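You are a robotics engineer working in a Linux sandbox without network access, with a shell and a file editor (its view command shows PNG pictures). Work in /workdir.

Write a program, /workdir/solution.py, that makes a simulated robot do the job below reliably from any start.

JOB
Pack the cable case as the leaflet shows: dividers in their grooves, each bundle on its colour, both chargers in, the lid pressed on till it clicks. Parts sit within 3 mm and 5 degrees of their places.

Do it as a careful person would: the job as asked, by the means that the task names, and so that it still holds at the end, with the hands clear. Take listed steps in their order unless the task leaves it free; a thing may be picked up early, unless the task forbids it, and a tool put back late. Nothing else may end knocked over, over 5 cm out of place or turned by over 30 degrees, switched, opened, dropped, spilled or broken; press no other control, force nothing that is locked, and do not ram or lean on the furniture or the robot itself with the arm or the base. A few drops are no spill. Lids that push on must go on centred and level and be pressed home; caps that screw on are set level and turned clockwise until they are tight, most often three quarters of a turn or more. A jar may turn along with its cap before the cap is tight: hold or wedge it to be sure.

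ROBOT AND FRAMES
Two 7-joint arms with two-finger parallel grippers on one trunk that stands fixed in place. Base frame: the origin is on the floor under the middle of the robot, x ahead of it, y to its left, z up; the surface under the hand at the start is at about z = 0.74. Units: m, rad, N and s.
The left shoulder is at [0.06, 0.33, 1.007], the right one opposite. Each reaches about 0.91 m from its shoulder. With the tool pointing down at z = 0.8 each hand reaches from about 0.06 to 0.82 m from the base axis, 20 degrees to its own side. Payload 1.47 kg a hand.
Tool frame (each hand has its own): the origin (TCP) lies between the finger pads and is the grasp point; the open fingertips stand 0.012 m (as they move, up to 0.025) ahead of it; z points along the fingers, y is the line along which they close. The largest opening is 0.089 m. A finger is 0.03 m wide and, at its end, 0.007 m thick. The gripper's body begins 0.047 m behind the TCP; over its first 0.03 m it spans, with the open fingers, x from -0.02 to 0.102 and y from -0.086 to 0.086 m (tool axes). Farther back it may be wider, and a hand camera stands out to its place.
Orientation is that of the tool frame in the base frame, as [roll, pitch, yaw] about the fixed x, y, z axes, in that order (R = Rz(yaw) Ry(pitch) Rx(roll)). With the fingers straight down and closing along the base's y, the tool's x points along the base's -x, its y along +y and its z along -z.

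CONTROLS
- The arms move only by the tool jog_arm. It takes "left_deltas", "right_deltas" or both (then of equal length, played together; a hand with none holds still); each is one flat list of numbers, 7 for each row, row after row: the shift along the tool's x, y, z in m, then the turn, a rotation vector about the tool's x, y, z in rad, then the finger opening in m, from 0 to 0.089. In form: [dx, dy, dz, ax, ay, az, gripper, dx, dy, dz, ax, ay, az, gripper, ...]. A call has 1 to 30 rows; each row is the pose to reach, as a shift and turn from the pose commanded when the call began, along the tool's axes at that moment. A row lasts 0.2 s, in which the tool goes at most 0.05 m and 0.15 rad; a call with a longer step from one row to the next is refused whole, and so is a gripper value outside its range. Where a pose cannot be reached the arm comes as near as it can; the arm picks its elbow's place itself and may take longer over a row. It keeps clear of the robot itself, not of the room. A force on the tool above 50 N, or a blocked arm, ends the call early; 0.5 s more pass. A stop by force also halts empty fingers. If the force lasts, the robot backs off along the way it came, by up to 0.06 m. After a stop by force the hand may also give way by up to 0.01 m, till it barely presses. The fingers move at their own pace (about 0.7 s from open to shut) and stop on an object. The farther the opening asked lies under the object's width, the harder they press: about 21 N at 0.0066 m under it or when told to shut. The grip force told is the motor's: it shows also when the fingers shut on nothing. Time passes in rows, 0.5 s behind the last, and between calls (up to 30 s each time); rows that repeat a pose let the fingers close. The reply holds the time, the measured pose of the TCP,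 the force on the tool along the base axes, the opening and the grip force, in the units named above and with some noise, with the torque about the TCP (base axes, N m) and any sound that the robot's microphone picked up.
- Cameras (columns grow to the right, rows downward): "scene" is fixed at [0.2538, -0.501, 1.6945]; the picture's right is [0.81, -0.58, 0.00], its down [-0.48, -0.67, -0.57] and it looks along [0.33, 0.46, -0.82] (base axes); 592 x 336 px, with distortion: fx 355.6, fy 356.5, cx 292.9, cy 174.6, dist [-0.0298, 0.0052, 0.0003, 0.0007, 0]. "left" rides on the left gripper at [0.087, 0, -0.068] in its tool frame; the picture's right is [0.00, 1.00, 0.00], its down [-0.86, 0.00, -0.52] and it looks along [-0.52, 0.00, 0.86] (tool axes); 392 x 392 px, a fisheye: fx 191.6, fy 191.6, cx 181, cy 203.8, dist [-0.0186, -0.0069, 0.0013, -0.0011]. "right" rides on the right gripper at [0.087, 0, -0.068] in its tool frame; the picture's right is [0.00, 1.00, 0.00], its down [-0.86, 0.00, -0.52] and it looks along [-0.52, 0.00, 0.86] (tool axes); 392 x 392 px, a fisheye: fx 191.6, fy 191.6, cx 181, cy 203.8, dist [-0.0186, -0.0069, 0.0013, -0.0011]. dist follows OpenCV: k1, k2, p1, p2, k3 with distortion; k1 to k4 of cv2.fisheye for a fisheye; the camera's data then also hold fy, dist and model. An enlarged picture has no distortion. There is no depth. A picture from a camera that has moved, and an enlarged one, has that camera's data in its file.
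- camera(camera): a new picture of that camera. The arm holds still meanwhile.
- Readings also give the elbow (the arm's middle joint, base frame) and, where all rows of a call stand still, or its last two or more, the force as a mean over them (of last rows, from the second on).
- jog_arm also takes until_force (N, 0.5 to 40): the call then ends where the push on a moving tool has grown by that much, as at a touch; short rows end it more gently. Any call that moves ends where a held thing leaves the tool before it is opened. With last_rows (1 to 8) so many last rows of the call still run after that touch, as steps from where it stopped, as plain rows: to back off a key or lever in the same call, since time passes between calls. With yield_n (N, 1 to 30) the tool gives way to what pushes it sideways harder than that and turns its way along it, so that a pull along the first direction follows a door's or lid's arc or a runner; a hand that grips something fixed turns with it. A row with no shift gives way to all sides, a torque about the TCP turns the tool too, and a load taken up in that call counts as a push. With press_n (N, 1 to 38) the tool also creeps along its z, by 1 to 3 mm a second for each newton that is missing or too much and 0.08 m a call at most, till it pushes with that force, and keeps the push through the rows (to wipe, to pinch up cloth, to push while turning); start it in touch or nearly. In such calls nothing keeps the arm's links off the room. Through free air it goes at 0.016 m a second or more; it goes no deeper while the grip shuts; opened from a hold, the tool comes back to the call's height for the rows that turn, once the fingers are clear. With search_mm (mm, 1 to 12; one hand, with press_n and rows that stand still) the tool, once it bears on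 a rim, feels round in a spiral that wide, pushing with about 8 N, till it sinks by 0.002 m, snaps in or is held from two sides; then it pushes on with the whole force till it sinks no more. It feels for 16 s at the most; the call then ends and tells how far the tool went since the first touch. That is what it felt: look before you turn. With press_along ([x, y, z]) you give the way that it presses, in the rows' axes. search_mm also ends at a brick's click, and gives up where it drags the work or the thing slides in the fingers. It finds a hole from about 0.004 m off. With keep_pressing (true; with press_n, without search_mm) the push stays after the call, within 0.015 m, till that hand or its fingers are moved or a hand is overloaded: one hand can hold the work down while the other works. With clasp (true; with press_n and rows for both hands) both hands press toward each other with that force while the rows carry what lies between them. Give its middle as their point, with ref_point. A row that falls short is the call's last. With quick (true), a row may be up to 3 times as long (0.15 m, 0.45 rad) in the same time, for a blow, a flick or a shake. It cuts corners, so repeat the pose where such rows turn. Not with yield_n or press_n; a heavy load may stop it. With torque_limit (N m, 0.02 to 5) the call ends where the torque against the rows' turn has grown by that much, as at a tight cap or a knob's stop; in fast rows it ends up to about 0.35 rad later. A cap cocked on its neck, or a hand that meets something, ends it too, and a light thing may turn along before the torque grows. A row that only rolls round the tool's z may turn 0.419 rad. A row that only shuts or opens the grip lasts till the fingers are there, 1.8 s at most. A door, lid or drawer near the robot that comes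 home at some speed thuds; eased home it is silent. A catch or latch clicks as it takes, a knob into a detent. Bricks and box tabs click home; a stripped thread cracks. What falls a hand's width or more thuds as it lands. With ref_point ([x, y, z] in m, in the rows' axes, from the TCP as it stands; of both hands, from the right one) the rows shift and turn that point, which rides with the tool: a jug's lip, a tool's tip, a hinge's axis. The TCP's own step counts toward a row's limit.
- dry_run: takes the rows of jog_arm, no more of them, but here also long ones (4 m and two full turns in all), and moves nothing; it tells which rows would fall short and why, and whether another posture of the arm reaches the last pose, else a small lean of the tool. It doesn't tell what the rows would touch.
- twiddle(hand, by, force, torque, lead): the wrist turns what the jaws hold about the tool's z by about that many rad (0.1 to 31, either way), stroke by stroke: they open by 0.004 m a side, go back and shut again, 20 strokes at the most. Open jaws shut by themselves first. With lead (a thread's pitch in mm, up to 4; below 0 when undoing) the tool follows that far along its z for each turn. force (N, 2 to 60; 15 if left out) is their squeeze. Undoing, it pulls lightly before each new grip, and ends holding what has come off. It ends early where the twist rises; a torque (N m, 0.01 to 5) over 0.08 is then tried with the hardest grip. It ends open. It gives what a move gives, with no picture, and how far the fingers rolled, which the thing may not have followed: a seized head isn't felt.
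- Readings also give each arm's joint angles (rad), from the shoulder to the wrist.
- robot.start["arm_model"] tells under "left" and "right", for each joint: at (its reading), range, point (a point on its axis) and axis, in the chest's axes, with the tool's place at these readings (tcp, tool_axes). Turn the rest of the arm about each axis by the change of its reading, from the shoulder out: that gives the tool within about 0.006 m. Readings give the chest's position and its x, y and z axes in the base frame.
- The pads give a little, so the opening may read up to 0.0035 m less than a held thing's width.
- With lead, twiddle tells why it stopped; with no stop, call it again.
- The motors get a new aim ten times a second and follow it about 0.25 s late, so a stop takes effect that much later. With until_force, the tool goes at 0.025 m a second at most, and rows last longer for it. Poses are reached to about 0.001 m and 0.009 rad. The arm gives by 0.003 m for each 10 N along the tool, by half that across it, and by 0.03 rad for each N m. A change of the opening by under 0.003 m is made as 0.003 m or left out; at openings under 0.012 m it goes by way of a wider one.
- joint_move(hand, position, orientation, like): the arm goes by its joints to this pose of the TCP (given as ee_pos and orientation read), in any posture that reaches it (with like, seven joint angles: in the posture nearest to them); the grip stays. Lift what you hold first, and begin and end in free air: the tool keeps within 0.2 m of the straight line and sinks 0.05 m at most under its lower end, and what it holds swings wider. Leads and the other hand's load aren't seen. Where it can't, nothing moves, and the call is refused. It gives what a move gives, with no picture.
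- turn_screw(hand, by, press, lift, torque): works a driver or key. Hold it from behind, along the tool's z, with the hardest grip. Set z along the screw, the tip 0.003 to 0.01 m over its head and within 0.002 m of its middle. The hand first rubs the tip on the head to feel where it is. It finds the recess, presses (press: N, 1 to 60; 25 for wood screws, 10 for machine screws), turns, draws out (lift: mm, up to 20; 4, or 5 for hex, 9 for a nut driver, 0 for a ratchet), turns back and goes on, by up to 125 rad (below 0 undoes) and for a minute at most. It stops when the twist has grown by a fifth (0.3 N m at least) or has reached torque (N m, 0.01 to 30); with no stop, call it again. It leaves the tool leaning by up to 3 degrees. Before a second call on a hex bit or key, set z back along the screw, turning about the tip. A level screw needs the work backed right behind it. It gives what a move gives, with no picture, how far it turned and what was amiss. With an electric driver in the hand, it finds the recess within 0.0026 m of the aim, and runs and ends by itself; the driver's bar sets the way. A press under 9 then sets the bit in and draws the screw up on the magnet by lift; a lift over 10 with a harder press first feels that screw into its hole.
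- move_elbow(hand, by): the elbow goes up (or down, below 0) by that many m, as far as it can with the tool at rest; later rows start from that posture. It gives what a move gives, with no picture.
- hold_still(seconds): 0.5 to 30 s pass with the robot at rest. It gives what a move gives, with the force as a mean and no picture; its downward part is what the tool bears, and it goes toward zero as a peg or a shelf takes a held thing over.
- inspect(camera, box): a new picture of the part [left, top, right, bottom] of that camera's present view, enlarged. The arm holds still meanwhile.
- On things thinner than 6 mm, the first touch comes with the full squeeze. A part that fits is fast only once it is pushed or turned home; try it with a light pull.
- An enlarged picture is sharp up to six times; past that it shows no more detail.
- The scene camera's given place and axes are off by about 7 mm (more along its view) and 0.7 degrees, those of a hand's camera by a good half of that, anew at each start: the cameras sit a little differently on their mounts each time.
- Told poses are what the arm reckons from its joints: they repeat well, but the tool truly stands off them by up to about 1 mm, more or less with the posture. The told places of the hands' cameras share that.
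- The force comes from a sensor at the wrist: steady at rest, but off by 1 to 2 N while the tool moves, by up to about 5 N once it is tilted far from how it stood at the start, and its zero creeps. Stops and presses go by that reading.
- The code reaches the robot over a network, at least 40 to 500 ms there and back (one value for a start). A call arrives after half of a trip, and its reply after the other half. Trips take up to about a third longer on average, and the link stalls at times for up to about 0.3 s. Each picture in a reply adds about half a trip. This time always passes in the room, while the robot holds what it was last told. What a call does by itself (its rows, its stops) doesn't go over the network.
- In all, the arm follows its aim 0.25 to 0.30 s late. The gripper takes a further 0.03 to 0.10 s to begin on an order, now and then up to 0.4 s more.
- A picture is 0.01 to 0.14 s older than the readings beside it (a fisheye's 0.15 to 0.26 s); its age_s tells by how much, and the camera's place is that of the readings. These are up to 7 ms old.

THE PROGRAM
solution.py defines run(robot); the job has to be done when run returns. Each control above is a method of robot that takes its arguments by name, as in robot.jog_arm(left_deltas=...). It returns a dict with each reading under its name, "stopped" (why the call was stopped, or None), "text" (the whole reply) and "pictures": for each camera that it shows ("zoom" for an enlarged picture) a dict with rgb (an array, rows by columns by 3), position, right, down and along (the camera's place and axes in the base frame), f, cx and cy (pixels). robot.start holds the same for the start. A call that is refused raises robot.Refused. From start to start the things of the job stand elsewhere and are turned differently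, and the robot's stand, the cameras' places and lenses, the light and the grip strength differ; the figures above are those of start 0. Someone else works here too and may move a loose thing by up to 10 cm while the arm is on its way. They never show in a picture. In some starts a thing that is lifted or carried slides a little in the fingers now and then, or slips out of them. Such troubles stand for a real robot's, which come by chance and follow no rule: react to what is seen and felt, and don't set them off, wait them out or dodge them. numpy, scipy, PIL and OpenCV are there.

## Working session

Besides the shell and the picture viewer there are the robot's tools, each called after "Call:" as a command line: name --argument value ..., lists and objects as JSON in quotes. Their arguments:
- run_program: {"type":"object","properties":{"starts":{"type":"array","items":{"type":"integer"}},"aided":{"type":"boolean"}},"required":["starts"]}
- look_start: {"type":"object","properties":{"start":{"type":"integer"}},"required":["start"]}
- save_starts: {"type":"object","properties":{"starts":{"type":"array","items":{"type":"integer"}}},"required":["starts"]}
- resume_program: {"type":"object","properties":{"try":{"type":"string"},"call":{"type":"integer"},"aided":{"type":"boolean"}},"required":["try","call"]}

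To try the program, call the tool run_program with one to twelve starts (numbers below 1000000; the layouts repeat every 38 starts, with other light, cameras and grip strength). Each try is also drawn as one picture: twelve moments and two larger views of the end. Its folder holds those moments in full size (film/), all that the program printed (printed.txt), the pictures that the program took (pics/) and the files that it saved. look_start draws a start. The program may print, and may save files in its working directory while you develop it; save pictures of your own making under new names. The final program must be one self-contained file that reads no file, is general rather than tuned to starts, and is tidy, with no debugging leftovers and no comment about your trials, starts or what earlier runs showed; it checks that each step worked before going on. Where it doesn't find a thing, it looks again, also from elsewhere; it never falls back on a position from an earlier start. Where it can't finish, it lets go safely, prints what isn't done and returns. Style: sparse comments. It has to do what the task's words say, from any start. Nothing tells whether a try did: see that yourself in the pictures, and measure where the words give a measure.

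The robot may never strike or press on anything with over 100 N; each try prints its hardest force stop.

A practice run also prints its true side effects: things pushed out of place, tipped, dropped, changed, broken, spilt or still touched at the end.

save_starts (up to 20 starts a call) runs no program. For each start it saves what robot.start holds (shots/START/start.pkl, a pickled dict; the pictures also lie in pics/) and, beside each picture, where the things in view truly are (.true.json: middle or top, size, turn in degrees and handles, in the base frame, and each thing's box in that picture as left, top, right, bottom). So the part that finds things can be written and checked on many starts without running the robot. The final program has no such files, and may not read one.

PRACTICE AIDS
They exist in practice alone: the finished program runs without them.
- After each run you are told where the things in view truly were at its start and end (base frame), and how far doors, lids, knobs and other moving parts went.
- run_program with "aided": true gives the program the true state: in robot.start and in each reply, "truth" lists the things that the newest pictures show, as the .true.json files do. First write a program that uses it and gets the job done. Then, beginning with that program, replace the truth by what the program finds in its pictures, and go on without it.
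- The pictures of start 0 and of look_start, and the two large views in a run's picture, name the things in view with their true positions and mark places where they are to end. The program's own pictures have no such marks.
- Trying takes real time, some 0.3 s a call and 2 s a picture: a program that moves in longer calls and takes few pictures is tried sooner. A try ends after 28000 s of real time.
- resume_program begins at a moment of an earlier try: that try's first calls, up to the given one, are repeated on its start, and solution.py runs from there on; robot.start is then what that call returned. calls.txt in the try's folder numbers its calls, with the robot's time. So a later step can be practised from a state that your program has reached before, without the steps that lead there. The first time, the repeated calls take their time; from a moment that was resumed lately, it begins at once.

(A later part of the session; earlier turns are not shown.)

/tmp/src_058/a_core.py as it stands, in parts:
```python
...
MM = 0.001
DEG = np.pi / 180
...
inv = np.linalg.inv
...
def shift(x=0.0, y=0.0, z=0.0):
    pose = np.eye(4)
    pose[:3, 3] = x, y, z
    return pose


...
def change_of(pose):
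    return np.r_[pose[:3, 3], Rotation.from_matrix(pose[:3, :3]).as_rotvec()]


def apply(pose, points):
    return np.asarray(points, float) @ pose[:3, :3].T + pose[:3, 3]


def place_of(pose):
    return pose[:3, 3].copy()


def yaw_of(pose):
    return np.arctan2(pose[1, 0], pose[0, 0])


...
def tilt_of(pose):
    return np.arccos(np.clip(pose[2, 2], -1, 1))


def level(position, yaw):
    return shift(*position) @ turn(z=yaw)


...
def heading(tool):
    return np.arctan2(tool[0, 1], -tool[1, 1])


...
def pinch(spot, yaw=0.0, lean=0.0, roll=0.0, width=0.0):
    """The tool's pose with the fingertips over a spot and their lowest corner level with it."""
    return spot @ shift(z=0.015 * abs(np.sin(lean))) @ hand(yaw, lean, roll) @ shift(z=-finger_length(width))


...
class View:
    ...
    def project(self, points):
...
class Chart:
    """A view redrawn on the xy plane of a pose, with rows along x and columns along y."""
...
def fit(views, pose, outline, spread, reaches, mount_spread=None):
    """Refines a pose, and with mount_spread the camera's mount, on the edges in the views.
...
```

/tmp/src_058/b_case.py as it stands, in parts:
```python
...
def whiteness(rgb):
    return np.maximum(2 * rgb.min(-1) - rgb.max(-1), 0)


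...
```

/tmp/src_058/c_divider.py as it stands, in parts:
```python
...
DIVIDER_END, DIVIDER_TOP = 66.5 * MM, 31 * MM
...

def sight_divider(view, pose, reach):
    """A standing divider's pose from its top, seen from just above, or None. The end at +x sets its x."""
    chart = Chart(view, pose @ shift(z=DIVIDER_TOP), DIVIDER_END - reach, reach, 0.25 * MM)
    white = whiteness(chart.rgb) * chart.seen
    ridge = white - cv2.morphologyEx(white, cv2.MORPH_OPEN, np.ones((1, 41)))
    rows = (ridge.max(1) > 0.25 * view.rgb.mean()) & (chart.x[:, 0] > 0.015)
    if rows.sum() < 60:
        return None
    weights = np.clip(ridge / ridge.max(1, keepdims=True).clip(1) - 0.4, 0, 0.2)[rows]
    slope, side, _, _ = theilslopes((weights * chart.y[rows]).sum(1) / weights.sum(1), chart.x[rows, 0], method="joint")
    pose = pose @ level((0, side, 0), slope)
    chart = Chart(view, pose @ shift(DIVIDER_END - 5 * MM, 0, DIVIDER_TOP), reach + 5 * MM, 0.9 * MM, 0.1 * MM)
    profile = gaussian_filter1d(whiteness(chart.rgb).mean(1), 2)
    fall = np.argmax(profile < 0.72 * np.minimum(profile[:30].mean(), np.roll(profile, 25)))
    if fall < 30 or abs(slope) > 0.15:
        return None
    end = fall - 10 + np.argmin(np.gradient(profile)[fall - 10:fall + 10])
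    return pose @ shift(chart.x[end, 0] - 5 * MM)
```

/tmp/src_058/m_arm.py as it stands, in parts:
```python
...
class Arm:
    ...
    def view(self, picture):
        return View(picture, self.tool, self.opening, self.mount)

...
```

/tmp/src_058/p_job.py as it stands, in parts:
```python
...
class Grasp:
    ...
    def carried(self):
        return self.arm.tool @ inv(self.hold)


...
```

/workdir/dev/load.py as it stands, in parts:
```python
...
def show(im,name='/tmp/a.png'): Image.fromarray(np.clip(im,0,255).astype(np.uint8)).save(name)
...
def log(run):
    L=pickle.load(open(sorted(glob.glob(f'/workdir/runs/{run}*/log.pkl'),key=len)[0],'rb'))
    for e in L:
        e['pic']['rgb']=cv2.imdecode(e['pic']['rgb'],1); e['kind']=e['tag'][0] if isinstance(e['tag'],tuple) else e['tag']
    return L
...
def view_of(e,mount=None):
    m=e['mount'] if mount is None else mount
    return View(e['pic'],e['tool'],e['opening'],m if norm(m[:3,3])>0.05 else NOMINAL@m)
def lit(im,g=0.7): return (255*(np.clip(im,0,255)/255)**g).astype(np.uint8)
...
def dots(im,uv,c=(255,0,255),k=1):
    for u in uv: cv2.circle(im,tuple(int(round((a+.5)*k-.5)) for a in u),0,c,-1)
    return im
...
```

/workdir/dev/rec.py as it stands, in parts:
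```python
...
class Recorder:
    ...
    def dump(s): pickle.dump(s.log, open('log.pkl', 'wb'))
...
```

Call:
run_program --starts '[117,100]' --aided true

```text
start 117: the program ran to its end; ended at 165 s after 99 calls; force stops 0; side effects: none; picture: runs/059_start117/film.png
truly, at the start (base frame, m): case divider middle [0.51, -0.34, 0.766], turned -90.0 degrees; case divider middle [0.546, -0.34, 0.766], turned -90.0 degrees; case divider middle [0.582, -0.34, 0.766], turned -90.0 degrees; case divider middle [0.618, -0.34, 0.766], turned -90.0 degrees; cable bundle middle [0.716, 0.221, 0.761], turned 3.0 degrees; cable bundle middle [0.705, 0.29, 0.761], turned -2.0 degrees; cable bundle middle [0.601, 0.319, 0.757], turned 73.0 degrees; cable bundle middle [0.523, 0.162, 0.761], turned 151.0 degrees; cable bundle middle [0.684, 0.152, 0.761], turned -4.0 degrees; travel charger middle [0.668, -0.272, 0.759], turned -103.0 degrees; travel charger middle [0.688, -0.403, 0.759], turned -94.0 degrees; case lid middle [0.718, -0.06, 0.762], turned -90.0 degrees; cable case middle [0.544, -0.06, 0.766], turned -90.0 degrees; green work board middle [0.628, -0.06, 0.75], turned -90.0 degrees
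truly, at the end (base frame, m): case divider middle [0.512, -0.341, 0.775], turned -87.0 degrees; case divider middle [0.546, -0.34, 0.766], turned -90.0 degrees; case divider middle [0.582, -0.34, 0.766], turned -90.0 degrees; case divider middle [0.618, -0.34, 0.766], turned -90.0 degrees; cable bundle middle [0.716, 0.221, 0.761], turned 3.0 degrees; cable bundle middle [0.705, 0.29, 0.761], turned -2.0 degrees; cable bundle middle [0.601, 0.319, 0.757], turned 73.0 degrees; cable bundle middle [0.523, 0.162, 0.761], turned 151.0 degrees; cable bundle middle [0.684, 0.152, 0.761], turned -4.0 degrees; travel charger middle [0.668, -0.272, 0.759], turned -103.0 degrees; travel charger middle [0.688, -0.403, 0.759], turned -94.0 degrees; case lid middle [0.718, -0.06, 0.762], turned -90.0 degrees; orange t-shirt middle [0.537, -0.585, 0.767], its own corners (two of the hem, then the upper outer ends) [[0.528, -0.624, 0.746], [0.546, -0.638, 0.745], [0.628, -0.592, 0.746], [0.458, -0.681, 0.745]], the middle of its top edge [0.488, -0.581, 0.745], 25% lying open; laundry basket middle [0.55, -0.592, 0.76], turned -90.0 degrees; cable case middle [0.546, -0.059, 0.766], turned -90.0 degrees; blue flannel middle [0.757, -0.54, 0.762], its own corners [[0.772, -0.57, 0.743], [0.748, -0.655, 0.752], [0.817, -0.602, 0.743], [0.736, -0.447, 0.745]], 26% lying open
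left height 0.7479000797457699 mount [ 0.4 -1.3  3.2  4.8  5.6 -0.8]
right height 0.7476002062668492 mount [-5.5 -3.7 -1.5 -8.5 -4.1  4.7]
set_divider: the divider did not find its second groove
  # at 88
GAVE UP given up after 1 tries
probes 6
0:

start 100: the program ran to its end; ended at 156 s after 89 calls; force stops 0; side effects: none; picture: runs/059_start100/film.png
truly, at the start (base frame, m): case divider middle [0.56, -0.24, 0.766], turned -90.0 degrees; case divider middle [0.596, -0.24, 0.766], turned -90.0 degrees; case divider middle [0.632, -0.24, 0.766], turned -90.0 degrees; case divider middle [0.668, -0.24, 0.766], turned -90.0 degrees; cable bundle middle [0.745, 0.309, 0.761], turned -168.0 degrees; cable bundle middle [0.755, 0.39, 0.761], turned -2.0 degrees; cable bundle middle [0.583, 0.417, 0.757], turned 82.0 degrees; cable bundle middle [0.562, 0.315, 0.761], turned 1.0 degrees; cable bundle middle [0.766, 0.252, 0.761], turned 0.0 degrees; travel charger middle [0.783, -0.214, 0.759], turned -157.0 degrees; travel charger middle [0.713, -0.217, 0.759], turned 7.0 degrees; case lid middle [0.768, 0.04, 0.762], turned -90.0 degrees; cable case middle [0.595, 0.04, 0.766], turned -90.0 degrees; orange t-shirt middle [0.587, -0.485, 0.767], its own corners (two of the hem, then the upper outer ends) [[0.578, -0.524, 0.746], [0.596, -0.538, 0.745], [0.678, -0.492, 0.746], [0.508, -0.581, 0.745]], the middle of its top edge [0.538, -0.481, 0.745], 25% lying open
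truly, at the end (base frame, m): case divider middle [0.601, 0.154, 0.77], turned -175.0 degrees; case divider middle [0.596, -0.24, 0.766], turned -90.0 degrees; case divider middle [0.632, -0.24, 0.766], turned -90.0 degrees; case divider middle [0.668, -0.24, 0.766], turned -90.0 degrees; cable bundle middle [0.745, 0.309, 0.761], turned -168.0 degrees; cable bundle middle [0.756, 0.39, 0.761], turned -2.0 degrees; cable bundle middle [0.583, 0.416, 0.757], turned 82.0 degrees; cable bundle middle [0.562, 0.315, 0.761], turned 1.0 degrees; cable bundle middle [0.766, 0.252, 0.761], turned 0.0 degrees; travel charger middle [0.783, -0.214, 0.759], turned -157.0 degrees; travel charger middle [0.713, -0.217, 0.759], turned 7.0 degrees; case lid middle [0.768, 0.04, 0.762], turned -90.0 degrees; cable case middle [0.595, 0.041, 0.766], turned -90.0 degrees; green work board middle [0.678, 0.04, 0.75], turned -90.0 degrees; cable case leaflet middle [0.964, 0.302, 0.873], turned -91.0 degrees
left height 0.747200053085082 mount [ 0.2  1.6  1.9  2.9  5.9 -6. ]
right height 0.7464000797457699 mount [-5.6 -1.   5.5  3.1  6.9 -2.4]
set_divider: the divider is not down in its grooves
  # at 86
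GAVE UP given up after 1 tries
probes 3
1: div(6,10,3,5,t90)!!
```

```bash
cd /workdir && for s in 117 100; do echo == $s; grep -A200 "insert_divider" runs/059_start$s/trace.txt | grep -v "^      X" | cut -c1-190 | head -75; done
```

```text
== 117
77 t134.1 ['set_divider', 'insert_divider', 'jog'] right [-8.5 98.8 75.4] F[-0.7, -0.1, 0.2] el-0.21,-0.0 op0.0027 g24.8  
      case divider in tool [ 5.1 -0.1 27.6] yaw -177.0 tilt 3
78 t135.6 ['insert_divider', 'feel', 'jog'] right [-10.1 100.3  75.7] F[-0.8, 0.0, 0.9] el-0.21,-0.0 op0.0027 g25.1 stopped in row 4 (right hand): TOUCH 
      case divider in tool [ 5.   0.2 27.2] yaw -177.0 tilt 1
79 t136.6 ['set_divider', 'insert_divider', 'jog'] right [ -9.  100.4  76.1] F[-1.2, -0.4, 3.0] el-0.21,-0.0 op0.0027 g24.5  
      case divider in tool [ 4.6  0.3 27.6] yaw -177.0 tilt 1
80 t137.5 ['set_divider', 'insert_divider', 'jog'] right [-9.  99.7 75.8] F[-0.8, 0.4, 2.3] el-0.21,-0.0 op0.0027 g24.9  
      case divider in tool [ 4.8  0.8 27.3] yaw -177.0 tilt 1
81 t138.7 ['insert_divider', 'feel', 'jog'] right [-9.  99.3 75.9] F[-1.1, 0.3, 2.1] el-0.21,-0.0 op0.0027 g24.9 stopped in row 2 (right hand): TOUCH 
      case divider in tool [ 4.6  0.2 27.4] yaw -177.0 tilt 1
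82 t139.6 ['set_divider', 'insert_divider', 'jog'] right [ -7.8 100.2  76.4] F[-1.5, -0.6, 3.2] el-0.21,-0.1 op0.0027 g24.6  
      case divider in tool [ 4.4 -0.  26.9] yaw -177.0 tilt 1
83 t140.6 ['set_divider', 'insert_divider', 'jog'] right [-8.  99.  76.8] F[-1.6, 0.8, 2.9] el-0.21,-0.1 op0.0027 g25.2  
      case divider in tool [ 4.4  0.2 27.4] yaw -176.0 tilt 1
84 t141.5 ['set_divider', 'insert_divider', 'jog'] right [-7.8 99.7 76.4] F[-2.2, -0.7, 3.4] el-0.21,-0.1 op0.0027 g24.3  
      case divider in tool [ 5.4  0.6 27.1] yaw -177.0 tilt 1
85 t142.5 ['set_divider', 'insert_divider', 'jog'] right [-7.9 99.3 76.5] F[-0.9, 1.1, 2.8] el-0.21,-0.1 op0.0027 g24.6  
      case divider in tool [ 5.4  0.4 27.3] yaw -177.0 tilt 1
86 t143.4 ['set_divider', 'insert_divider', 'jog'] right [ -7.6 100.9  76.4] F[-1.7, -1.5, 3.9] el-0.21,-0.1 op0.0027 g24.9  
      case divider in tool [ 5.1  0.6 27.1] yaw -178.0 tilt 1
87 t144.3 ['set_divider', 'insert_divider', 'jog'] right [-7.2 97.8 76.3] F[-0.3, -0.2, 1.1] el-0.21,-0.0 op0.0027 g25.1  
      case divider in tool [ 4.6  0.  27.9] yaw -176.0 tilt 1
88 t145.6 ['insert_divider', 'feel', 'jog'] right [-7.7 98.  76.7] F[-0.9, -0.2, 0.9] el-0.21,-0.0 op0.0027 g24.8 stopped in row 2 (right hand): TOUCH 
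      case divider in tool [ 5.1  0.2 27.5] yaw -176.0 tilt 1
89 t146.9 ['move', 'play', 'jog'] right [-8.2 98.  98.2] F[-0.4, 0.0, 0.1] el-0.22,-0.0 op0.0027 g24.8  
      case divider in tool [ 4.5  0.3 26.9] yaw -176.0 tilt 0
90 t151.8 ['glide', 'play', 'jog'] right [ -30.3 -279.8   97.9] F[-0.2, -0.1, 0.2] el-0.34,0.1 op0.0027 g25.1  
      case divider in tool [ 3.6 -0.3 27.3] yaw -90.0 tilt 0
91 t153.0 ['glide', 'play', 'jog'] right [ -31.1 -291.4   97.6] F[-0.7, 0.1, 0.3] el-0.35,0.1 op0.0027 g25.1  
      case divider in tool [ 4.3 -0.1 27.2] yaw -87.0 tilt 0
92 t154.3 ['move', 'play', 'jog'] right [ -31.6 -292.1   70.2] F[-0.4, -0.2, 0.6] el-0.35,0.1 op0.0027 g24.4  
      case divider in tool [ 3.8  0.4 27.7] yaw -87.0 tilt 0
93 t157.8 ['put_down', 'feel', 'jog'] right [ -31.3 -292.    52.8] F[-0.9, 0.2, 1.0] el-0.35,0.1 op0.0027 g25.0 stopped in row 14 (right hand): TOUCH 
      case divider in tool [ 3.8  0.1 27.3] yaw -87.0 tilt 0
94 t158.9 ['release', 'grip', 'jog'] right [ -31.3 -292.    52.8] F[-0.7, 0.1, 0.8] el-0.35,0.1 op0.0159 g0.2  
      case divider in tool [ 3.9 -0.9 27.3] yaw -87.0 tilt 1
95 t160.9 ['move', 'play', 'jog'] right [ -32.  -292.3  103.1] F[-0.3, -0.3, 0.6] el-0.35,0.1 op0.0159 g0.0  
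96 t161.8 ['recover', 'grip', 'jog'] right [ -32.1 -292.2  102.9] F[-0.4, -0.1, 0.5] el-0.35,0.1 op0.0159 g0.2  
97 t163.0 ['move', 'play', 'jog'] left [-213.4  389.9  232.4] F[0.0, 0.4, 0.0] el0.33,-0.0 op0.0 g22.7  
98 t164.3 ['move', 'play', 'jog'] right [ -31.8 -292.   118. ] F[-0.3, 0.1, 0.3] el-0.35,0.1 op0.0159 g0.0  
== 100
71 t128.6 ['set_divider', 'insert_divider', 'jog'] right [ -7.9 100.5  75.5] F[0.3, 0.3, 0.0] el-0.13,-0.3 op0.0029 g25.3  
      case divider in tool [ 5.2 -0.8 25.5] yaw -178.0 tilt 3
72 t130.4 ['insert_divider', 'feel', 'jog'] right [-10.1 101.6  75.5] F[0.0, 0.6, 0.3] el-0.13,-0.3 op0.0029 g25.5 stopped in row 5 (right hand): TOUCH 
      case divider in tool [ 5.3 -0.7 26. ] yaw -178.0 tilt 1
73 t131.4 ['set_divider', 'insert_divider', 'jog'] right [ -9.8 101.3  75.7] F[-0.6, 0.8, 2.6] el-0.13,-0.3 op0.0029 g25.0  
      case divider in tool [ 5.   0.1 25.1] yaw -178.0 tilt 1
74 t132.4 ['set_divider', 'insert_divider', 'jog'] right [ -9.8 101.2  75.8] F[-1.2, 0.7, 2.5] el-0.13,-0.3 op0.0033 g24.6  
      case divider in tool [ 4.9 -0.  25.2] yaw -178.0 tilt 1
75 t133.5 ['set_divider', 'insert_divider', 'jog'] right [ -8.8 101.4  75.7] F[-0.8, 0.2, 1.9] el-0.13,-0.3 op0.0029 g25.0  
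      case divider in tool [ 5.1  0.  25.1] yaw -179.0 tilt 1
76 t134.9 ['insert_divider', 'feel', 'jog'] right [ -8.1 101.4  76.5] F[0.4, 0.8, 1.6] el-0.13,-0.3 op0.0029 g24.8 stopped in row 3 (right hand): TOUCH 
      case divider in tool [ 5.  -0.9 25.1] yaw -179.0 tilt 0
77 t136.1 ['set_divider', 'insert_divider', 'jog'] right [-8.2 99.4 74.8] F[1.0, 0.6, -0.4] el-0.13,-0.3 op0.0029 g25.1  
      case divider in tool [ 4.6 -0.6 25.5] yaw -177.0 tilt 1
78 t137.5 ['insert_divider', 'feel', 'jog'] right [-8.3 99.9 73.1] F[0.5, 0.7, -0.2] el-0.13,-0.3 op0.0029 g24.6  
      case divider in tool [ 5.1 -0.3 25.3] yaw -177.0 tilt 3
79 t139.2 ['insert_divider', 'feel', 'jog'] right [-8.1 99.7 71.3] F[0.3, 0.8, 0.3] el-0.13,-0.3 op0.0029 g24.4 stopped in row 5 (right hand): TOUCH 
      case divider in tool [ 4.6 -0.4 25.5] yaw -177.0 tilt 4
80 t141.4 ['insert_divider', 'feel', 'jog'] right [ -8.8 100.6  71. ] F[-0.3, 0.7, 1.6] el-0.13,-0.3 op0.0029 g24.8 stopped in row 7 (right hand): TOUCH 
      case divider in tool [ 5.4 -0.4 25.4] yaw -177.0 tilt 4
81 t142.6 ['release', 'grip', 'jog'] right [-9.2 99.6 69.9] F[0.1, 0.8, -0.3] el-0.13,-0.3 op0.0141 g0.0  
      case divider in tool [ 8.8 -1.2 36.7] yaw -177.0 tilt 15
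82 t144.6 ['move', 'play', 'jog'] right [-11.4  99.4 116.5] F[0.4, 0.5, -0.1] el-0.14,-0.3 op0.0141 g0.0  
83 t145.9 ['move', 'play', 'jog'] right [ -9.1 102.8  90.7] F[0.2, 0.8, 0.1] el-0.13,-0.3 op0.0 g22.7  
84 t148.7 ['poke', 'feel', 'jog'] right [ -8.8 104.4  72.9] F[-1.2, 1.0, 5.1] el-0.12,-0.3 op0.0 g22.4  
85 t151.2 ['poke', 'feel', 'jog'] right [ -8.5 108.7  73.2] F[0.2, 0.8, 1.5] el-0.12,-0.3 op0.0 g22.6 stopped in row 9 (right hand): TOUCH 
86 t153.1 ['move', 'play', 'jog'] right [ -8.5 107.4 106.7] F[0.3, 1.0, -0.5] el-0.13,-0.3 op0.0 g22.6  
87 t154.3 ['move', 'play', 'jog'] left [-263.   290.8  233.4] F[0.1, 0.1, -0.3] el0.33,0.0 op0.0 g19.6  
88 t155.7 ['move', 'play', 'jog'] right [ -8.8 107.1 120.1] F[0.3, 0.6, -0.2] el-0.13,-0.3 op0.0 g22.2  
```

```bash
cd /workdir && cat dev/load.py | head -40; cat > /tmp/a.py <<'E'
import pickle,sys,glob
exec(''.join(open(f).read() for f in sorted(glob.glob('/workdir/src/*.py'))))
np.set_printoptions(precision=2,suppress=True,linewidth=200)
for s in (117,100):
    L=pickle.load(open(f'/workdir/runs/059_start{s}/log.pkl','rb'))
    for e in L:
        if e['side']=='right':
            c=[t for t in (e['truth'] or []) if t['name']=='cable case']
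            print(s,e['n'],e['stack'][-3:],'case',place_of(e['case'])*1000,'%.2f'%np.degrees(yaw_of(e['case'])),'true',c and (c[0]['centre'],c[0]['yaw']),'tool head %.2f'%np.degrees(heading(e['tool'])))
E
python3 /tmp/a.py; for s in 117 100; do grep -B40 -m1 "insert_divider', 'jog'" runs/059_start$s/trace.txt | grep -v "^      X" | cut -c1-170; done
```

```text
import pickle,json,time,glob,sys,os
for _f in sorted(glob.glob('/workdir/src/*.py')): exec(compile(open(_f).read(),_f,'exec'))
from PIL import Image
np.set_printoptions(precision=2,suppress=True,linewidth=200)
def things(s):
    T=json.load(open(f'/workdir/shots/{s}/pics/000_scene.true.json'))['things']
    for h in('left','right'):
        for t in json.load(open(f'/workdir/shots/{s}/pics/000_{h}.true.json'))['things']:
            if not any(u['centre']==t['centre'] for u in T): T.append(t)
    return T
def show(im,name='/tmp/a.png'): Image.fromarray(np.clip(im,0,255).astype(np.uint8)).save(name)
def sheet(ims,cols,name='/tmp/a.png'):
    h=max(i.shape[0] for i in ims); w=max(i.shape[1] for i in ims); out=np.zeros((h*((len(ims)+cols-1)//cols),w*cols,3),np.uint8)
    for k,i in enumerate(ims): out[k//cols*h:k//cols*h+i.shape[0],k%cols*w:k%cols*w+i.shape[1]]=np.clip(i,0,255)
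    show(out,name)
def log(run):
    L=pickle.load(open(sorted(glob.glob(f'/workdir/runs/{run}*/log.pkl'),key=len)[0],'rb'))
    for e in L:
        e['pic']['rgb']=cv2.imdecode(e['pic']['rgb'],1); e['kind']=e['tag'][0] if isinstance(e['tag'],tuple) else e['tag']
    return L
NOMINAL=frame((0.08655,0,-0.068),[(0,1,0),(-0.8557,0,-0.5174),(-0.5174,0,0.8557)])
def view_of(e,mount=None):
    m=e['mount'] if mount is None else mount
    return View(e['pic'],e['tool'],e['opening'],m if norm(m[:3,3])>0.05 else NOMINAL@m)
def lit(im,g=0.7): return (255*(np.clip(im,0,255)/255)**g).astype(np.uint8)
def label(im,t): im=im.copy(); cv2.putText(im,str(t),(2,12),0,0.42,(255,255,0)); return im
def dots(im,uv,c=(255,0,255),k=1):
    for u in uv: cv2.circle(im,tuple(int(round((a+.5)*k-.5)) for a in u),0,c,-1)
    return im
RUNS=['020_start%d'%s for s in (4,8,12,23,27,29,35,66,70)]
def true_pose(t,d=0): return level((*t['centre'][:2],t['centre'][2]-t['size'][2]/2),np.radians(t['yaw']+d))
117 29 ['calibrate', 'look', 'call'] case [544.49 -59.89 748.  ] 0.05 true ([0.544, -0.06, 0.766], -90.0) tool head 29.11
117 32 ['calibrate', 'look', 'call'] case [544.49 -59.89 748.  ] 0.05 true ([0.544, -0.06, 0.766], -90.0) tool head -85.31
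117 35 ['calibrate', 'look', 'call'] case [544.49 -59.89 748.  ] 0.05 true ([0.544, -0.06, 0.766], -90.0) tool head 29.11
117 38 ['calibrate', 'look', 'call'] case [544.49 -59.89 748.  ] 0.05 true ([0.544, -0.06, 0.766], -90.0) tool head 143.87
117 41 ['calibrate', 'look', 'call'] case [544.49 -59.89 748.  ] 0.05 true ([0.544, -0.06, 0.766], -90.0) tool head 28.99
117 46 ['calibrate', 'look', 'call'] case [546. -66. 748.] 0.61 true ([0.544, -0.06, 0.766], -90.0) tool head 0.63
117 51 ['inspect', 'look', 'call'] case [544.31 -59.68 747.6 ] 0.08 true ([0.544, -0.06, 0.766], -90.0) tool head -0.42
117 54 ['sight', 'look', 'call'] case [544.31 -59.68 747.6 ] 0.08 true ([0.544, -0.06, 0.766], -90.0) tool head 89.92
117 63 ['hover', 'look', 'call'] case [544.31 -59.68 747.6 ] 0.08 true ([0.544, -0.06, 0.766], -90.0) tool head 0.19
117 64 ['insert_divider', 'look', 'call'] case [544.07 -59.68 747.6 ] 0.10 true ([0.544, -0.06, 0.766], -90.0) tool head 0.19
100 29 ['calibrate', 'look', 'call'] case [593.83  40.76 748.  ] -0.01 true ([0.595, 0.04, 0.766], -90.0) tool head 34.66
100 32 ['calibrate', 'look', 'call'] case [593.83  40.76 748.  ] -0.01 true ([0.595, 0.04, 0.766], -90.0) tool head -79.81
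100 35 ['calibrate', 'look', 'call'] case [593.83  40.76 748.  ] -0.01 true ([0.595, 0.04, 0.766], -90.0) tool head 34.61
100 38 ['calibrate', 'look', 'call'] case [593.83  40.76 748.  ] -0.01 true ([0.595, 0.04, 0.766], -90.0) tool head 149.31
100 41 ['calibrate', 'look', 'call'] case [593.83  40.76 748.  ] -0.01 true ([0.595, 0.04, 0.766], -90.0) tool head 34.66
100 46 ['calibrate', 'look', 'call'] case [596.67  36.67 748.  ] 0.00 true ([0.595, 0.04, 0.766], -90.0) tool head 0.11
100 51 ['inspect', 'look', 'call'] case [593.6  39.7 746.4] 0.11 true ([0.595, 0.04, 0.766], -90.0) tool head 9.32
100 54 ['sight', 'look', 'call'] case [593.6  39.7 746.4] 0.11 true ([0.595, 0.04, 0.766], -90.0) tool head 90.07
100 63 ['hover', 'look', 'call'] case [593.6  39.7 746.4] 0.11 true ([0.595, 0.04, 0.766], -90.0) tool head 0.11
100 64 ['insert_divider', 'look', 'call'] case [593.97  39.42 746.4 ] 0.16 true ([0.595, 0.04, 0.766], -90.0) tool head 0.11
52 t93.6 ['take', 'travel', 'swing'] right [ -34.3 -290.7  117.7] F[-0.5, 0.1, 0.6] el-0.34,-0.0 op0.0 g22.9  
53 t95.0 ['move', 'play', 'jog'] right [ -35.1 -290.    83.7] F[-0.3, 0.1, 0.7] el-0.34,-0.0 op0.0159 g0.0  
55 t96.4 ['move', 'play', 'jog'] right [ -34.8 -291.2   84.1] F[-0.3, 0.1, 0.3] el-0.34,-0.0 op0.0159 g0.0  
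56 t100.5 ['take', 'feel', 'jog'] right [ -34.4 -291.9   44.3] F[-0.6, -0.1, 0.2] el-0.35,0.0 op0.0159 g0.0  
57 t101.9 ['take', 'grip', 'jog'] right [ -34.5 -291.9   44.2] F[-0.6, 0.0, 0.3] el-0.35,0.0 op0.0027 g25.3  
58 t104.1 ['move', 'play', 'jog'] right [ -34.8 -291.2   89.1] F[-0.3, 0.2, 0.1] el-0.34,-0.0 op0.0027 g25.0  
      case divider in tool [ 3.9  0.1 27.6] yaw -90.0 tilt 0
59 t105.2 ['move', 'play', 'jog'] right [ -34.4 -291.1   96.7] F[-0.5, 0.4, 0.4] el-0.34,-0.0 op0.0027 g24.8  
      case divider in tool [ 3.9 -0.3 27.2] yaw -90.0 tilt 0
60 t110.2 ['glide', 'play', 'jog'] right [-7.8 89.8 96.1] F[-0.5, -0.3, 0.3] el-0.22,-0.0 op0.0027 g24.9  
      case divider in tool [ 4.6  0.6 27. ] yaw -177.0 tilt 4
61 t111.3 ['glide', 'play', 'jog'] right [ -7.6 102.5  96.4] F[-0.4, 0.2, 0.3] el-0.21,-0.0 op0.0027 g24.5  
      case divider in tool [ 4.6 -0.1 27.3] yaw -180.0 tilt 5
62 t112.5 ['move', 'play', 'jog'] right [ -7.5 102.9  95.2] F[-0.4, -0.1, 0.4] el-0.21,-0.0 op0.0027 g24.7  
      case divider in tool [ 5.5  0.3 27.2] yaw -180.0 tilt 5
65 t114.7 ['move', 'play', 'jog'] right [ -9.3 100.1  86.4] F[-0.4, 0.4, 0.3] el-0.21,-0.0 op0.0027 g25.5  
      case divider in tool [ 4.6 -0.1 27.3] yaw -177.0 tilt 5
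66 t116.7 ['probe', 'feel', 'jog'] right [ -8.5 100.3  82.9] F[-0.4, 0.1, 1.8] el-0.21,-0.0 op0.0027 g24.6 stopped in row 7 (right hand): TOUCH 
      case divider in tool [ 4.8  0.1 26.8] yaw -177.0 tilt 4
67 t117.8 ['move', 'play', 'jog'] right [ -9.  101.3  86. ] F[-0.3, -0.3, 0.3] el-0.21,-0.0 op0.0027 g25.3  
      case divider in tool [ 4.1  0.1 27.8] yaw -177.0 tilt 5
68 t120.1 ['probe', 'feel', 'jog'] right [ -8.4 101.4  82.8] F[-0.1, 0.1, 1.1] el-0.21,-0.0 op0.0027 g25.1 stopped in row 7 (right hand): TOUCH 
      case divider in tool [ 4.4  0.3 27.7] yaw -177.0 tilt 4
69 t121.2 ['move', 'play', 'jog'] right [ -8.7 100.2  85.7] F[-0.5, 0.0, 0.0] el-0.21,-0.0 op0.0027 g25.0  
      case divider in tool [ 4.8  0.1 27.7] yaw -177.0 tilt 4
70 t123.2 ['probe', 'feel', 'jog'] right [ -8.1 100.5  82.8] F[-0.5, 0.2, 1.8] el-0.21,-0.0 op0.0027 g25.5 stopped in row 7 (right hand): TOUCH 
      case divider in tool [ 4.1  0.4 27.6] yaw -177.0 tilt 4
71 t124.4 ['move', 'play', 'jog'] right [ -9.2 100.4  86.2] F[-0.4, 0.3, 0.2] el-0.21,-0.0 op0.0027 g24.9  
      case divider in tool [ 4.4  0.3 27.1] yaw -177.0 tilt 4
72 t126.4 ['probe', 'feel', 'jog'] right [ -8.7 100.5  82.6] F[-0.7, 0.3, 0.9] el-0.21,-0.0 op0.0027 g24.9 stopped in row 6 (right hand): TOUCH 
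      case divider in tool [ 4.7  0.4 27.6] yaw -177.0 tilt 4
73 t127.6 ['move', 'play', 'jog'] right [ -9.2 101.8  86. ] F[-0.8, 0.2, 0.0] el-0.21,-0.0 op0.0027 g25.0  
      case divider in tool [ 4.3  0.6 27.8] yaw -177.0 tilt 5
74 t129.5 ['probe', 'feel', 'jog'] right [ -8.5 101.8  83.3] F[-0.3, 0.0, 1.2] el-0.21,-0.0 op0.0027 g25.2 stopped in row 6 (right hand): TOUCH 
      case divider in tool [ 4.7  0.6 27.2] yaw -177.0 tilt 4
75 t130.7 ['move', 'play', 'jog'] right [-9.1 99.8 84.9] F[-0.6, 0.0, 0.0] el-0.21,-0.0 op0.0027 g24.9  
      case divider in tool [ 4.2  0.6 27.7] yaw -177.0 tilt 5
76 t132.9 ['probe', 'feel', 'jog'] right [-9.2 99.5 76.8] F[-0.6, 0.1, 0.2] el-0.21,-0.0 op0.0027 g24.6  
      case divider in tool [ 4.4  0.3 27.6] yaw -177.0 tilt 5
   probe 6
77 t134.1 ['set_divider', 'insert_divider', 'jog'] right [-8.5 98.8 75.4] F[-0.7, -0.1, 0.2] el-0.21,-0.0 op0.0027 g24.8  
36 t67.1 ['calibrate', 'travel', 'swing'] right [-24.8 -17.5 149.9] F[0.2, 0.5, 0.0] el-0.22,0.0 op0.0 g19.9  
37 t68.3 ['move', 'play', 'jog'] right [-24.9 -17.3 150. ] F[0.3, 0.5, 0.3] el-0.22,0.0 op0.0 g19.5  
39 t71.8 ['calibrate', 'travel', 'swing'] right [ 21.  -82.9 150.2] F[0.2, 0.3, 0.4] el-0.24,0.0 op0.0 g19.7  
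40 t73.1 ['move', 'play', 'jog'] right [ 21.  -82.9 150.2] F[0.2, 0.5, 0.3] el-0.24,0.0 op0.0 g19.8  
42 t76.1 ['calibrate', 'travel', 'swing'] right [-10.1  80.5 116.8] F[0.3, 0.2, 0.3] el-0.16,-0.0 op0.0 g20.1  
43 t77.5 ['move', 'play', 'jog'] right [-10.4  79.9  74.2] F[0.0, 0.6, 0.1] el-0.16,-0.0 op0.0 g19.0  
44 t80.1 ['calibrate', 'feel', 'jog'] right [-10.1  79.9  41.2] F[0.2, 0.7, 0.5] el-0.15,-0.0 op0.0 g19.9  
45 t84.1 ['calibrate', 'feel', 'jog'] right [-10.1  80.   26.8] F[0.7, 0.7, 0.7] el-0.15,0.0 op0.0 g21.6 stopped in row 16 (right hand): TOUCH 
47 t86.2 ['move', 'play', 'jog'] right [-10.   80.   56.5] F[0.3, 0.6, 0.0] el-0.15,0.0 op0.0 g20.0  
48 t88.0 ['move', 'play', 'jog'] right [ -7.1  77.3 118.4] F[0.0, 0.4, 0.1] el-0.16,0.0 op0.0 g19.9  
49 t90.4 ['inspect', 'travel', 'swing'] right [ -16.8 -289.1  191. ] F[0.2, 0.6, 0.0] el-0.32,-0.1 op0.0 g20.2  
50 t91.6 ['move', 'play', 'jog'] right [ -16.7 -289.2  191.3] F[0.4, 0.5, 0.0] el-0.32,-0.1 op0.0 g19.9  
52 t95.2 ['take', 'travel', 'swing'] right [ -34.6 -290.3  118.3] F[-0.2, 0.2, -0.2] el-0.32,0.0 op0.0 g19.9  
53 t96.6 ['move', 'play', 'jog'] right [ -35.  -290.5   83.6] F[-0.1, 0.4, 0.0] el-0.32,0.1 op0.0161 g0.0  
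55 t98.2 ['move', 'play', 'jog'] right [ -34.8 -290.6   83.9] F[-0.1, 0.4, 0.0] el-0.32,0.1 op0.0161 g0.0  
56 t102.5 ['take', 'feel', 'jog'] right [ -35.1 -290.4   44.4] F[-0.3, 0.2, 0.0] el-0.32,0.1 op0.0161 g0.2  
57 t103.7 ['take', 'grip', 'jog'] right [ -34.9 -290.6   43.8] F[0.5, 0.3, 0.1] el-0.32,0.1 op0.0029 g25.1  
58 t106.0 ['move', 'play', 'jog'] right [ -34.7 -290.3   89. ] F[-0.1, -0.1, -0.5] el-0.33,0.1 op0.0029 g24.9  
      case divider in tool [ 4.2  0.6 25.4] yaw -90.0 tilt 0
59 t107.2 ['move', 'play', 'jog'] right [ -35.1 -290.4   98.1] F[-0.3, 0.3, -0.4] el-0.33,0.1 op0.0029 g24.9  
      case divider in tool [ 4.3  1.  25.5] yaw -90.0 tilt 0
60 t112.2 ['glide', 'play', 'jog'] right [-8. 90. 98.] F[0.6, 0.4, 0.1] el-0.14,-0.2 op0.0029 g25.0  
      case divider in tool [ 4.9 -0.8 25.8] yaw -177.0 tilt 4
61 t113.5 ['glide', 'play', 'jog'] right [ -7.2 102.4  97.1] F[0.2, 0.2, -0.2] el-0.13,-0.3 op0.0029 g24.6  
      case divider in tool [ 5.3  0.1 24.9] yaw -180.0 tilt 4
62 t114.7 ['move', 'play', 'jog'] right [ -6.8 102.9  94.8] F[0.2, 0.6, 0.0] el-0.13,-0.3 op0.0029 g24.9  
      case divider in tool [ 4.8 -0.4 25.5] yaw -180.0 tilt 4
65 t117.3 ['move', 'play', 'jog'] right [ -8.1 101.4  86.1] F[0.2, 0.5, 0.1] el-0.13,-0.2 op0.0029 g24.4  
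      case divider in tool [ 4.9 -0.9 24.8] yaw -178.0 tilt 4
66 t119.8 ['probe', 'feel', 'jog'] right [ -7.8 101.4  80.3] F[0.1, 0.0, -0.3] el-0.13,-0.2 op0.0029 g24.7 stopped in row 8 (right hand): TOUCH 
      case divider in tool [ 4.6  0.  25. ] yaw -178.0 tilt 4
67 t121.2 ['move', 'play', 'jog'] right [ -8.3 101.9  86.4] F[0.3, 0.4, -0.2] el-0.13,-0.2 op0.0029 g24.9  
      case divider in tool [ 5.1 -0.5 25.2] yaw -178.0 tilt 4
68 t123.7 ['probe', 'feel', 'jog'] right [ -8.  102.2  81.5] F[0.3, 0.6, 0.8] el-0.13,-0.2 op0.0029 g24.8 stopped in row 8 (right hand): TOUCH 
      case divider in tool [ 4.5 -0.1 25.2] yaw -178.0 tilt 4
69 t125.1 ['move', 'play', 'jog'] right [ -8.5 101.3  85.3] F[0.2, 0.6, -0.2] el-0.13,-0.2 op0.0029 g25.2  
      case divider in tool [ 4.3  0.1 24.9] yaw -178.0 tilt 4
70 t127.5 ['probe', 'feel', 'jog'] right [ -9.  100.8  77.4] F[0.2, 0.5, 0.0] el-0.13,-0.2 op0.0029 g25.0  
      case divider in tool [ 4.8 -0.4 25.1] yaw -178.0 tilt 4
   probe 3
71 t128.6 ['set_divider', 'insert_divider', 'jog'] right [ -7.9 100.5  75.5] F[0.3, 0.3, 0.0] el-0.13,-0.3 op0.0029 g25.3  
```

```bash
cd /workdir && cat > /tmp/a.py <<'E'
exec(open('/workdir/dev/load.py').read())
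ims=[]
for s in (117,100):
    L=log(f'059_start{s}'); e=[e for e in L if e['n']==64][0]; view=view_of(e)
    hold=pinch(shift(-0.004,0,0.013),0,15*DEG); carried=e['tool']@inv(hold)
    a=sight_divider(view,carried,8*MM)
    b=fit([view],a,divider_outline,(0.2*MM,MM,0,0.002,0,0.01),np.array([1.5,1,0.8])*MM)[0]
    for p in (a,b): print(s,change_of(inv(carried)@p)*np.r_[[1000]*3,[57.3]*3])
    print(view.rgb.mean(), apply(inv(carried),view.eye)*1000)
    chart=Chart(view,carried@shift(z=DIVIDER_TOP),DIVIDER_END-8*MM,8*MM,0.25*MM)
    white=whiteness(chart.rgb)*chart.seen; ridge=white-cv2.morphologyEx(white,cv2.MORPH_OPEN,np.ones((1,41)))
    k=chart.x[:,0]>0.0
    for im in (chart.rgb*chart.seen[...,None],np.dstack([white]*3),np.dstack([ridge]*3)):
        ims.append(cv2.resize(lit(im[k][::-1,::-1]),None,fx=3,fy=3,interpolation=cv2.INTER_NEAREST))
    im=cv2.resize(lit(e['pic']['rgb']),None,fx=1.8,fy=1.8)
    dots(im,view.project(apply(a,[(x,0,DIVIDER_TOP) for x in np.linspace(0,DIVIDER_END,60)])),k=1.8)
    ims.append(im)
W=np.hstack([np.pad(i,((0,720-i.shape[0]),(0,4),(0,0))) for i in ims[:4]]);V=np.hstack([np.pad(i,((0,720-i.shape[0]),(0,4),(0,0))) for i in ims[4:]])
show(np.vstack([W,V]))
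E
python3 /tmp/a.py
```

```text
117 [ 0.9   2.42  0.   -0.    0.   -3.29]
117 [ 0.84  1.64  0.    0.   -0.   -3.06]
66.864914 [ 58.54   4.06 129.02]
100 [-0.1   1.47  0.    0.   -0.   -1.74]
100 [-0.12  0.93  0.   -0.01  0.   -1.56]
47.640003 [ 55.02   3.91 123.24]
```

View /tmp/a.png

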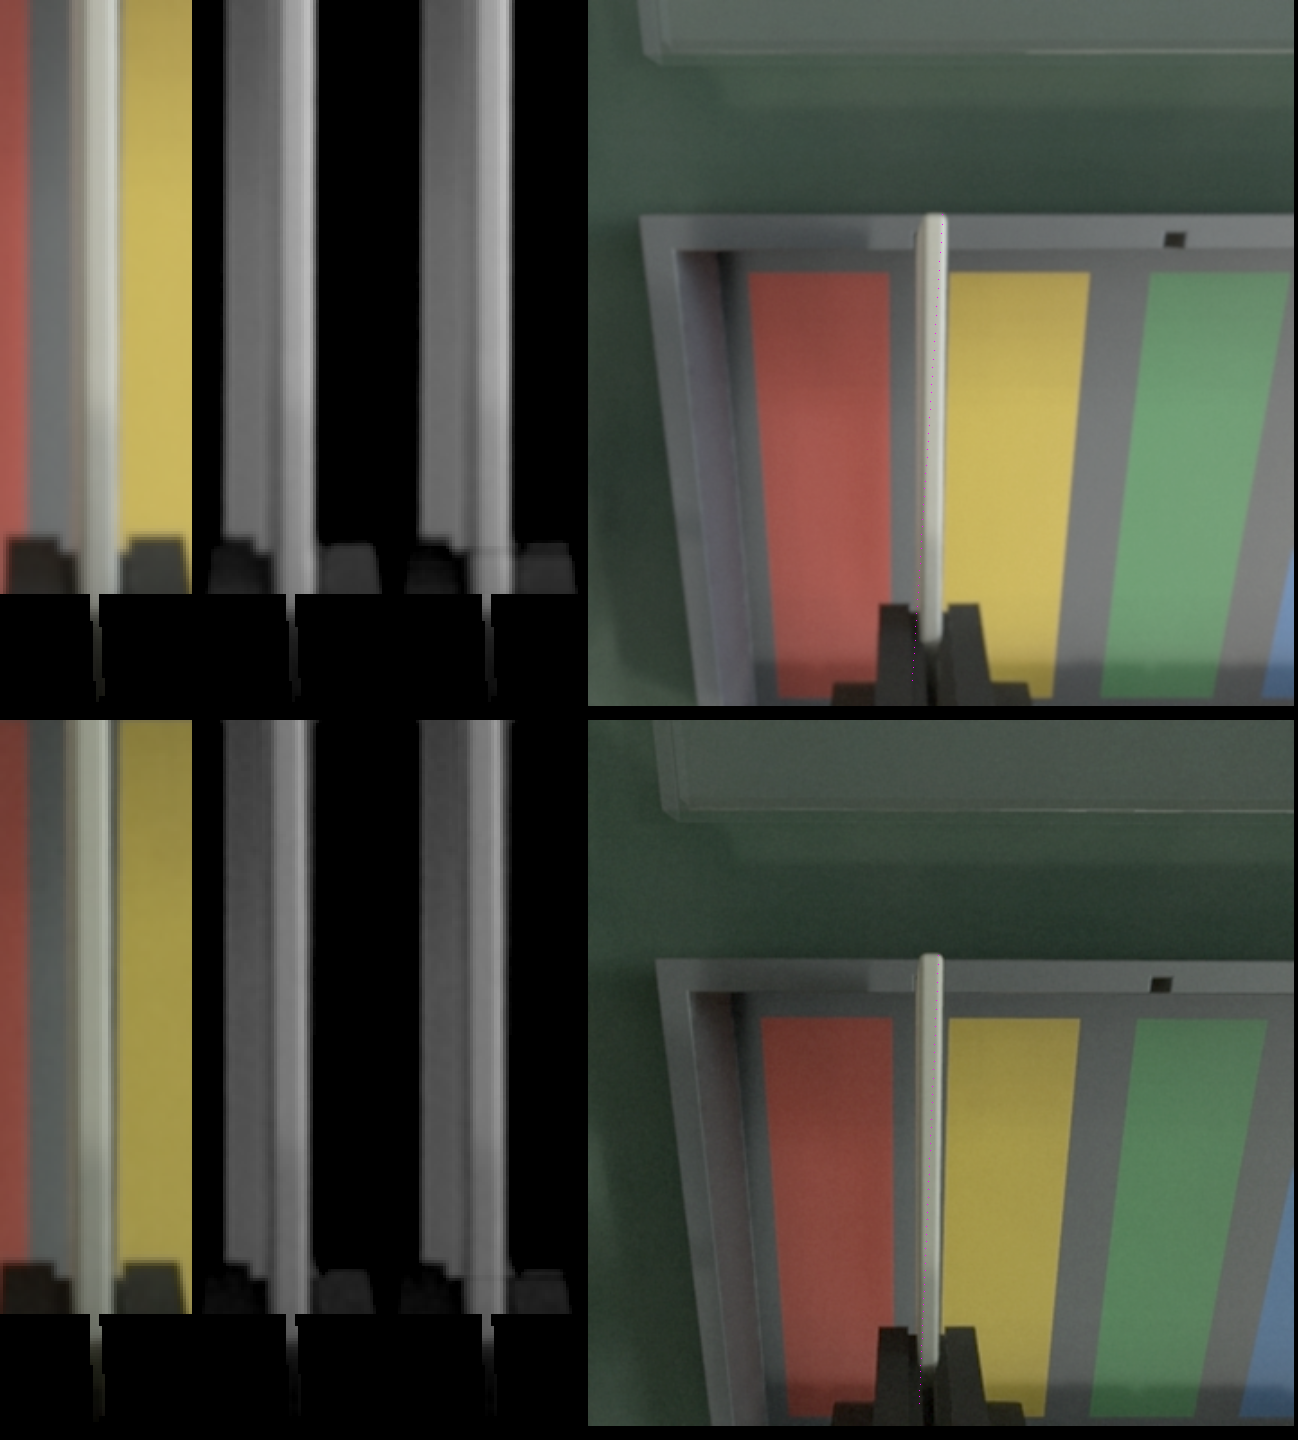

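```bash
cd /workdir && python3 - <<'E'
p='src/c_divider.py'; s=open(p).read()
old=s[s.index("def sight_divider("):]
new='''def sight_divider(view, pose, reach):
    """A standing divider's pose from its top, seen from just above, or None."""
    chart = Chart(view, pose @ shift(z=DIVIDER_TOP), DIVIDER_END - reach, reach, 0.25 * MM)
    white = whiteness(chart.rgb) * chart.seen
    ridge = white - cv2.morphologyEx(white, cv2.MORPH_OPEN, np.ones((1, 41)))
    rows = (ridge.max(1) > 0.25 * view.rgb.mean()) & (chart.x[:, 0] > 0.015)
    if rows.sum() < 60:
        return None
    weights = np.clip(ridge / ridge.max(1, keepdims=True).clip(1) - 0.4, 0, 0.2)[rows]
    slope, side, _, _ = theilslopes((weights * chart.y[rows]).sum(1) / weights.sum(1), chart.x[rows, 0], method="joint")
    return slide_to_end(view, pose @ level((0, side, 0), slope), reach) if abs(slope) < 0.15 else None


def slide_to_end(view, pose, reach):
    """A divider's pose, shifted along it to where its end at +x is seen, or None."""
    chart = Chart(view, pose @ shift(DIVIDER_END - 5 * MM, 0, DIVIDER_TOP), reach + 5 * MM, 0.9 * MM, 0.1 * MM)
    profile = gaussian_filter1d(whiteness(chart.rgb).mean(1), 2)
    fall = np.argmax(profile < 0.72 * np.minimum(profile[:30].mean(), np.roll(profile, 25)))
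    if fall < 30:
        return None
    end = fall - 10 + np.argmin(np.gradient(profile)[fall - 10:fall + 10])
    return pose @ shift(chart.x[end, 0] - 5 * MM)
'''
open(p,'w').write(s.replace(old,new))
E
cat > /tmp/a.py <<'E'
exec(open('/workdir/dev/load.py').read())
from multiprocessing import Pool
def one(f):
    out=[]
    try: L=pickle.load(open(f,'rb'))
    except Exception: return out
    for e in L:
        if not isinstance(e,dict) or 'stack' not in e or 'mount' not in e or e['stack'][-3:-2]!=['insert_divider']: continue
        e['pic']['rgb']=cv2.imdecode(e['pic']['rgb'],1); view=view_of(e)
        tl=180-np.degrees(tilt_of(e['tool'])); best=None
        for lean in (15,22,8,30,0):
            for x in (-0.004,0.006):
                c=e['tool']@inv(pinch(shift(x,0,0.013),0,lean*DEG)); p=inv(e['case'])@c
                cost=abs(np.degrees(tilt_of(c))-4.5)+abs(p[0,3])*300+(np.sign(c[2,0])>0)*10
                if best is None or cost<best[0]: best=cost,c
        if best[0]>2: continue
        c=best[1]; k=np.r_[[1000]*3,[57.3]*3]; sp=(0.2*MM,MM,0,0.002,0,0.01); rs=np.array([1.5,1,0.8])*MM
        a=sight_divider(view,c,8*MM); b=slide_to_end(view,c,8*MM)
        r=[]
        for p in (a,b):
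            if p is None: r+= [np.nan]*5; continue
            q,_,sh=fit([view],p,divider_outline,sp,rs); d=change_of(inv(c)@q)*k
            r+=[d[0],d[1],d[5],d[1]+66.5*d[5]/57.3,sh]
        out.append((f.split('/')[-2],e['n'],apply(inv(c),view.eye)[1]*1000,r))
    return out
fs=[f for f in sorted(glob.glob('/workdir/runs/0[2-5]*/log.pkl'))]
with Pool(4) as P: R=sum(P.map(one,fs),[])
A=np.array([r[3] for r in R]); print(len(fs),len(A),'None old/new',np.isnan(A[:,0]).sum(),np.isnan(A[:,5]).sum())
for nm,o in (('old',0),('new',5)):
    print(nm,'x y yaw yend share: mean',np.nanmean(A[:,o:o+5],0),'sd',np.nanstd(A[:,o:o+5],0),'min',np.nanmin(A[:,o:o+5],0),'max',np.nanmax(A[:,o:o+5],0))
D=np.abs(A[:,:5]-A[:,5:]); print('diff pct',np.nanpercentile(D,[50,90,99],axis=0))
for r,d in zip(R,D):
    if not (d[0]<0.3 and d[2]<0.6 and d[3]<0.3): print(r[0],r[1],'%.1f'%r[2],np.array(r[3]))
pickle.dump(R,open('/tmp/R.pkl','wb'))
E
time python3 /tmp/a.py
```

```text
104 292 None old/new 0 0
old x y yaw yend share: mean [ 0.05 -0.36  0.11 -0.24  0.75] sd [1.06 0.51 0.31 0.46 0.14] min [-3.4  -2.5  -3.06 -2.39  0.34] max [6.46 1.8  1.45 1.81 1.  ]
new x y yaw yend share: mean [ 0.07 -0.25  0.06 -0.18  0.74] sd [1.02 0.36 0.14 0.37 0.15] min [-4.02 -1.37 -0.6  -1.66  0.1 ] max [6.46 1.74 0.45 1.82 1.  ]
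diff pct [[0.   0.04 0.05 0.02 0.  ]
 [0.11 0.1  0.12 0.05 0.03]
 [2.32 2.94 1.13 2.87 0.31]]
021_start5 49 -3.2 [-0.29 -1.39  0.98 -0.25  0.67 -0.25 -0.45  0.1  -0.34  0.66]
023_start0 53 -1.7 [-2.43 -2.38  0.28 -2.06  0.54  0.75  0.83  0.01  0.84  0.35]
023_start0 81 -1.7 [ 6.06 -2.49  0.21 -2.25  0.67  1.07  0.77  0.11  0.9   0.37]
023_start0 103 -1.7 [-2.04 -2.39  0.28 -2.06  0.56  0.56  1.05  0.1   1.17  0.32]
023_start0 125 -1.7 [-2.24 -2.37  0.28 -2.04  0.58  0.06  0.54  0.25  0.83  0.37]
023_start0 147 -1.7 [-2.54 -2.36  0.25 -2.07  0.56 -2.79  0.42  0.15  0.6   0.1 ]
023_start0 171 -1.7 [ 1.76 -2.5   0.09 -2.39  1.    1.48  0.35  0.02  0.38  0.18]
023_start5 53 -4.7 [-1.64 -2.33  0.72 -1.5   0.62 -2.5  -1.22 -0.33 -1.6   0.61]
023_start5 73 -4.7 [-1.93 -1.67  0.13 -1.52  0.7  -2.59 -1.3  -0.27 -1.61  0.63]
023_start5 93 -4.7 [-1.45 -1.52 -0.04 -1.56  0.65 -2.8  -1.37 -0.25 -1.66  0.64]
023_start5 113 -4.7 [-1.63 -1.47 -0.07 -1.55  0.66 -2.69 -1.36 -0.23 -1.62  0.62]
025_start5 56 -3.1 [-0.44 -1.1   0.94 -0.01  0.61 -0.44 -0.16  0.09 -0.05  0.65]
038_start16 352 -4.9 [ 0.03 -1.21  1.39  0.4   0.64  0.   -0.14  0.36  0.27  0.64]
038_start16 539 -4.9 [ 1.58 -1.37  1.45  0.32  0.63  1.52 -0.12  0.25  0.17  0.66]
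040_start7 334 -2.8 [ 5.26  0.15 -1.56 -1.65  0.4   5.29 -0.27  0.35  0.14  0.64]
041_start7 322 -2.9 [-3.4  -0.24 -0.16 -0.43  0.73 -3.72 -0.22 -0.19 -0.44  0.75]
041_start7 654 -2.9 [-3.21 -0.24 -0.19 -0.47  0.52 -4.02 -0.21 -0.25 -0.5   0.76]
059_start100 64 3.9 [-0.12  0.93 -1.56 -0.89  0.34 -0.06  0.37 -0.44 -0.14  0.38]
059_start117 64 4.1 [ 0.84  1.64 -3.06 -1.91  0.34  0.84 -0.33 -0.03 -0.37  0.67]
real	0m6.904s
user	0m8.432s
sys	0m2.053s
```

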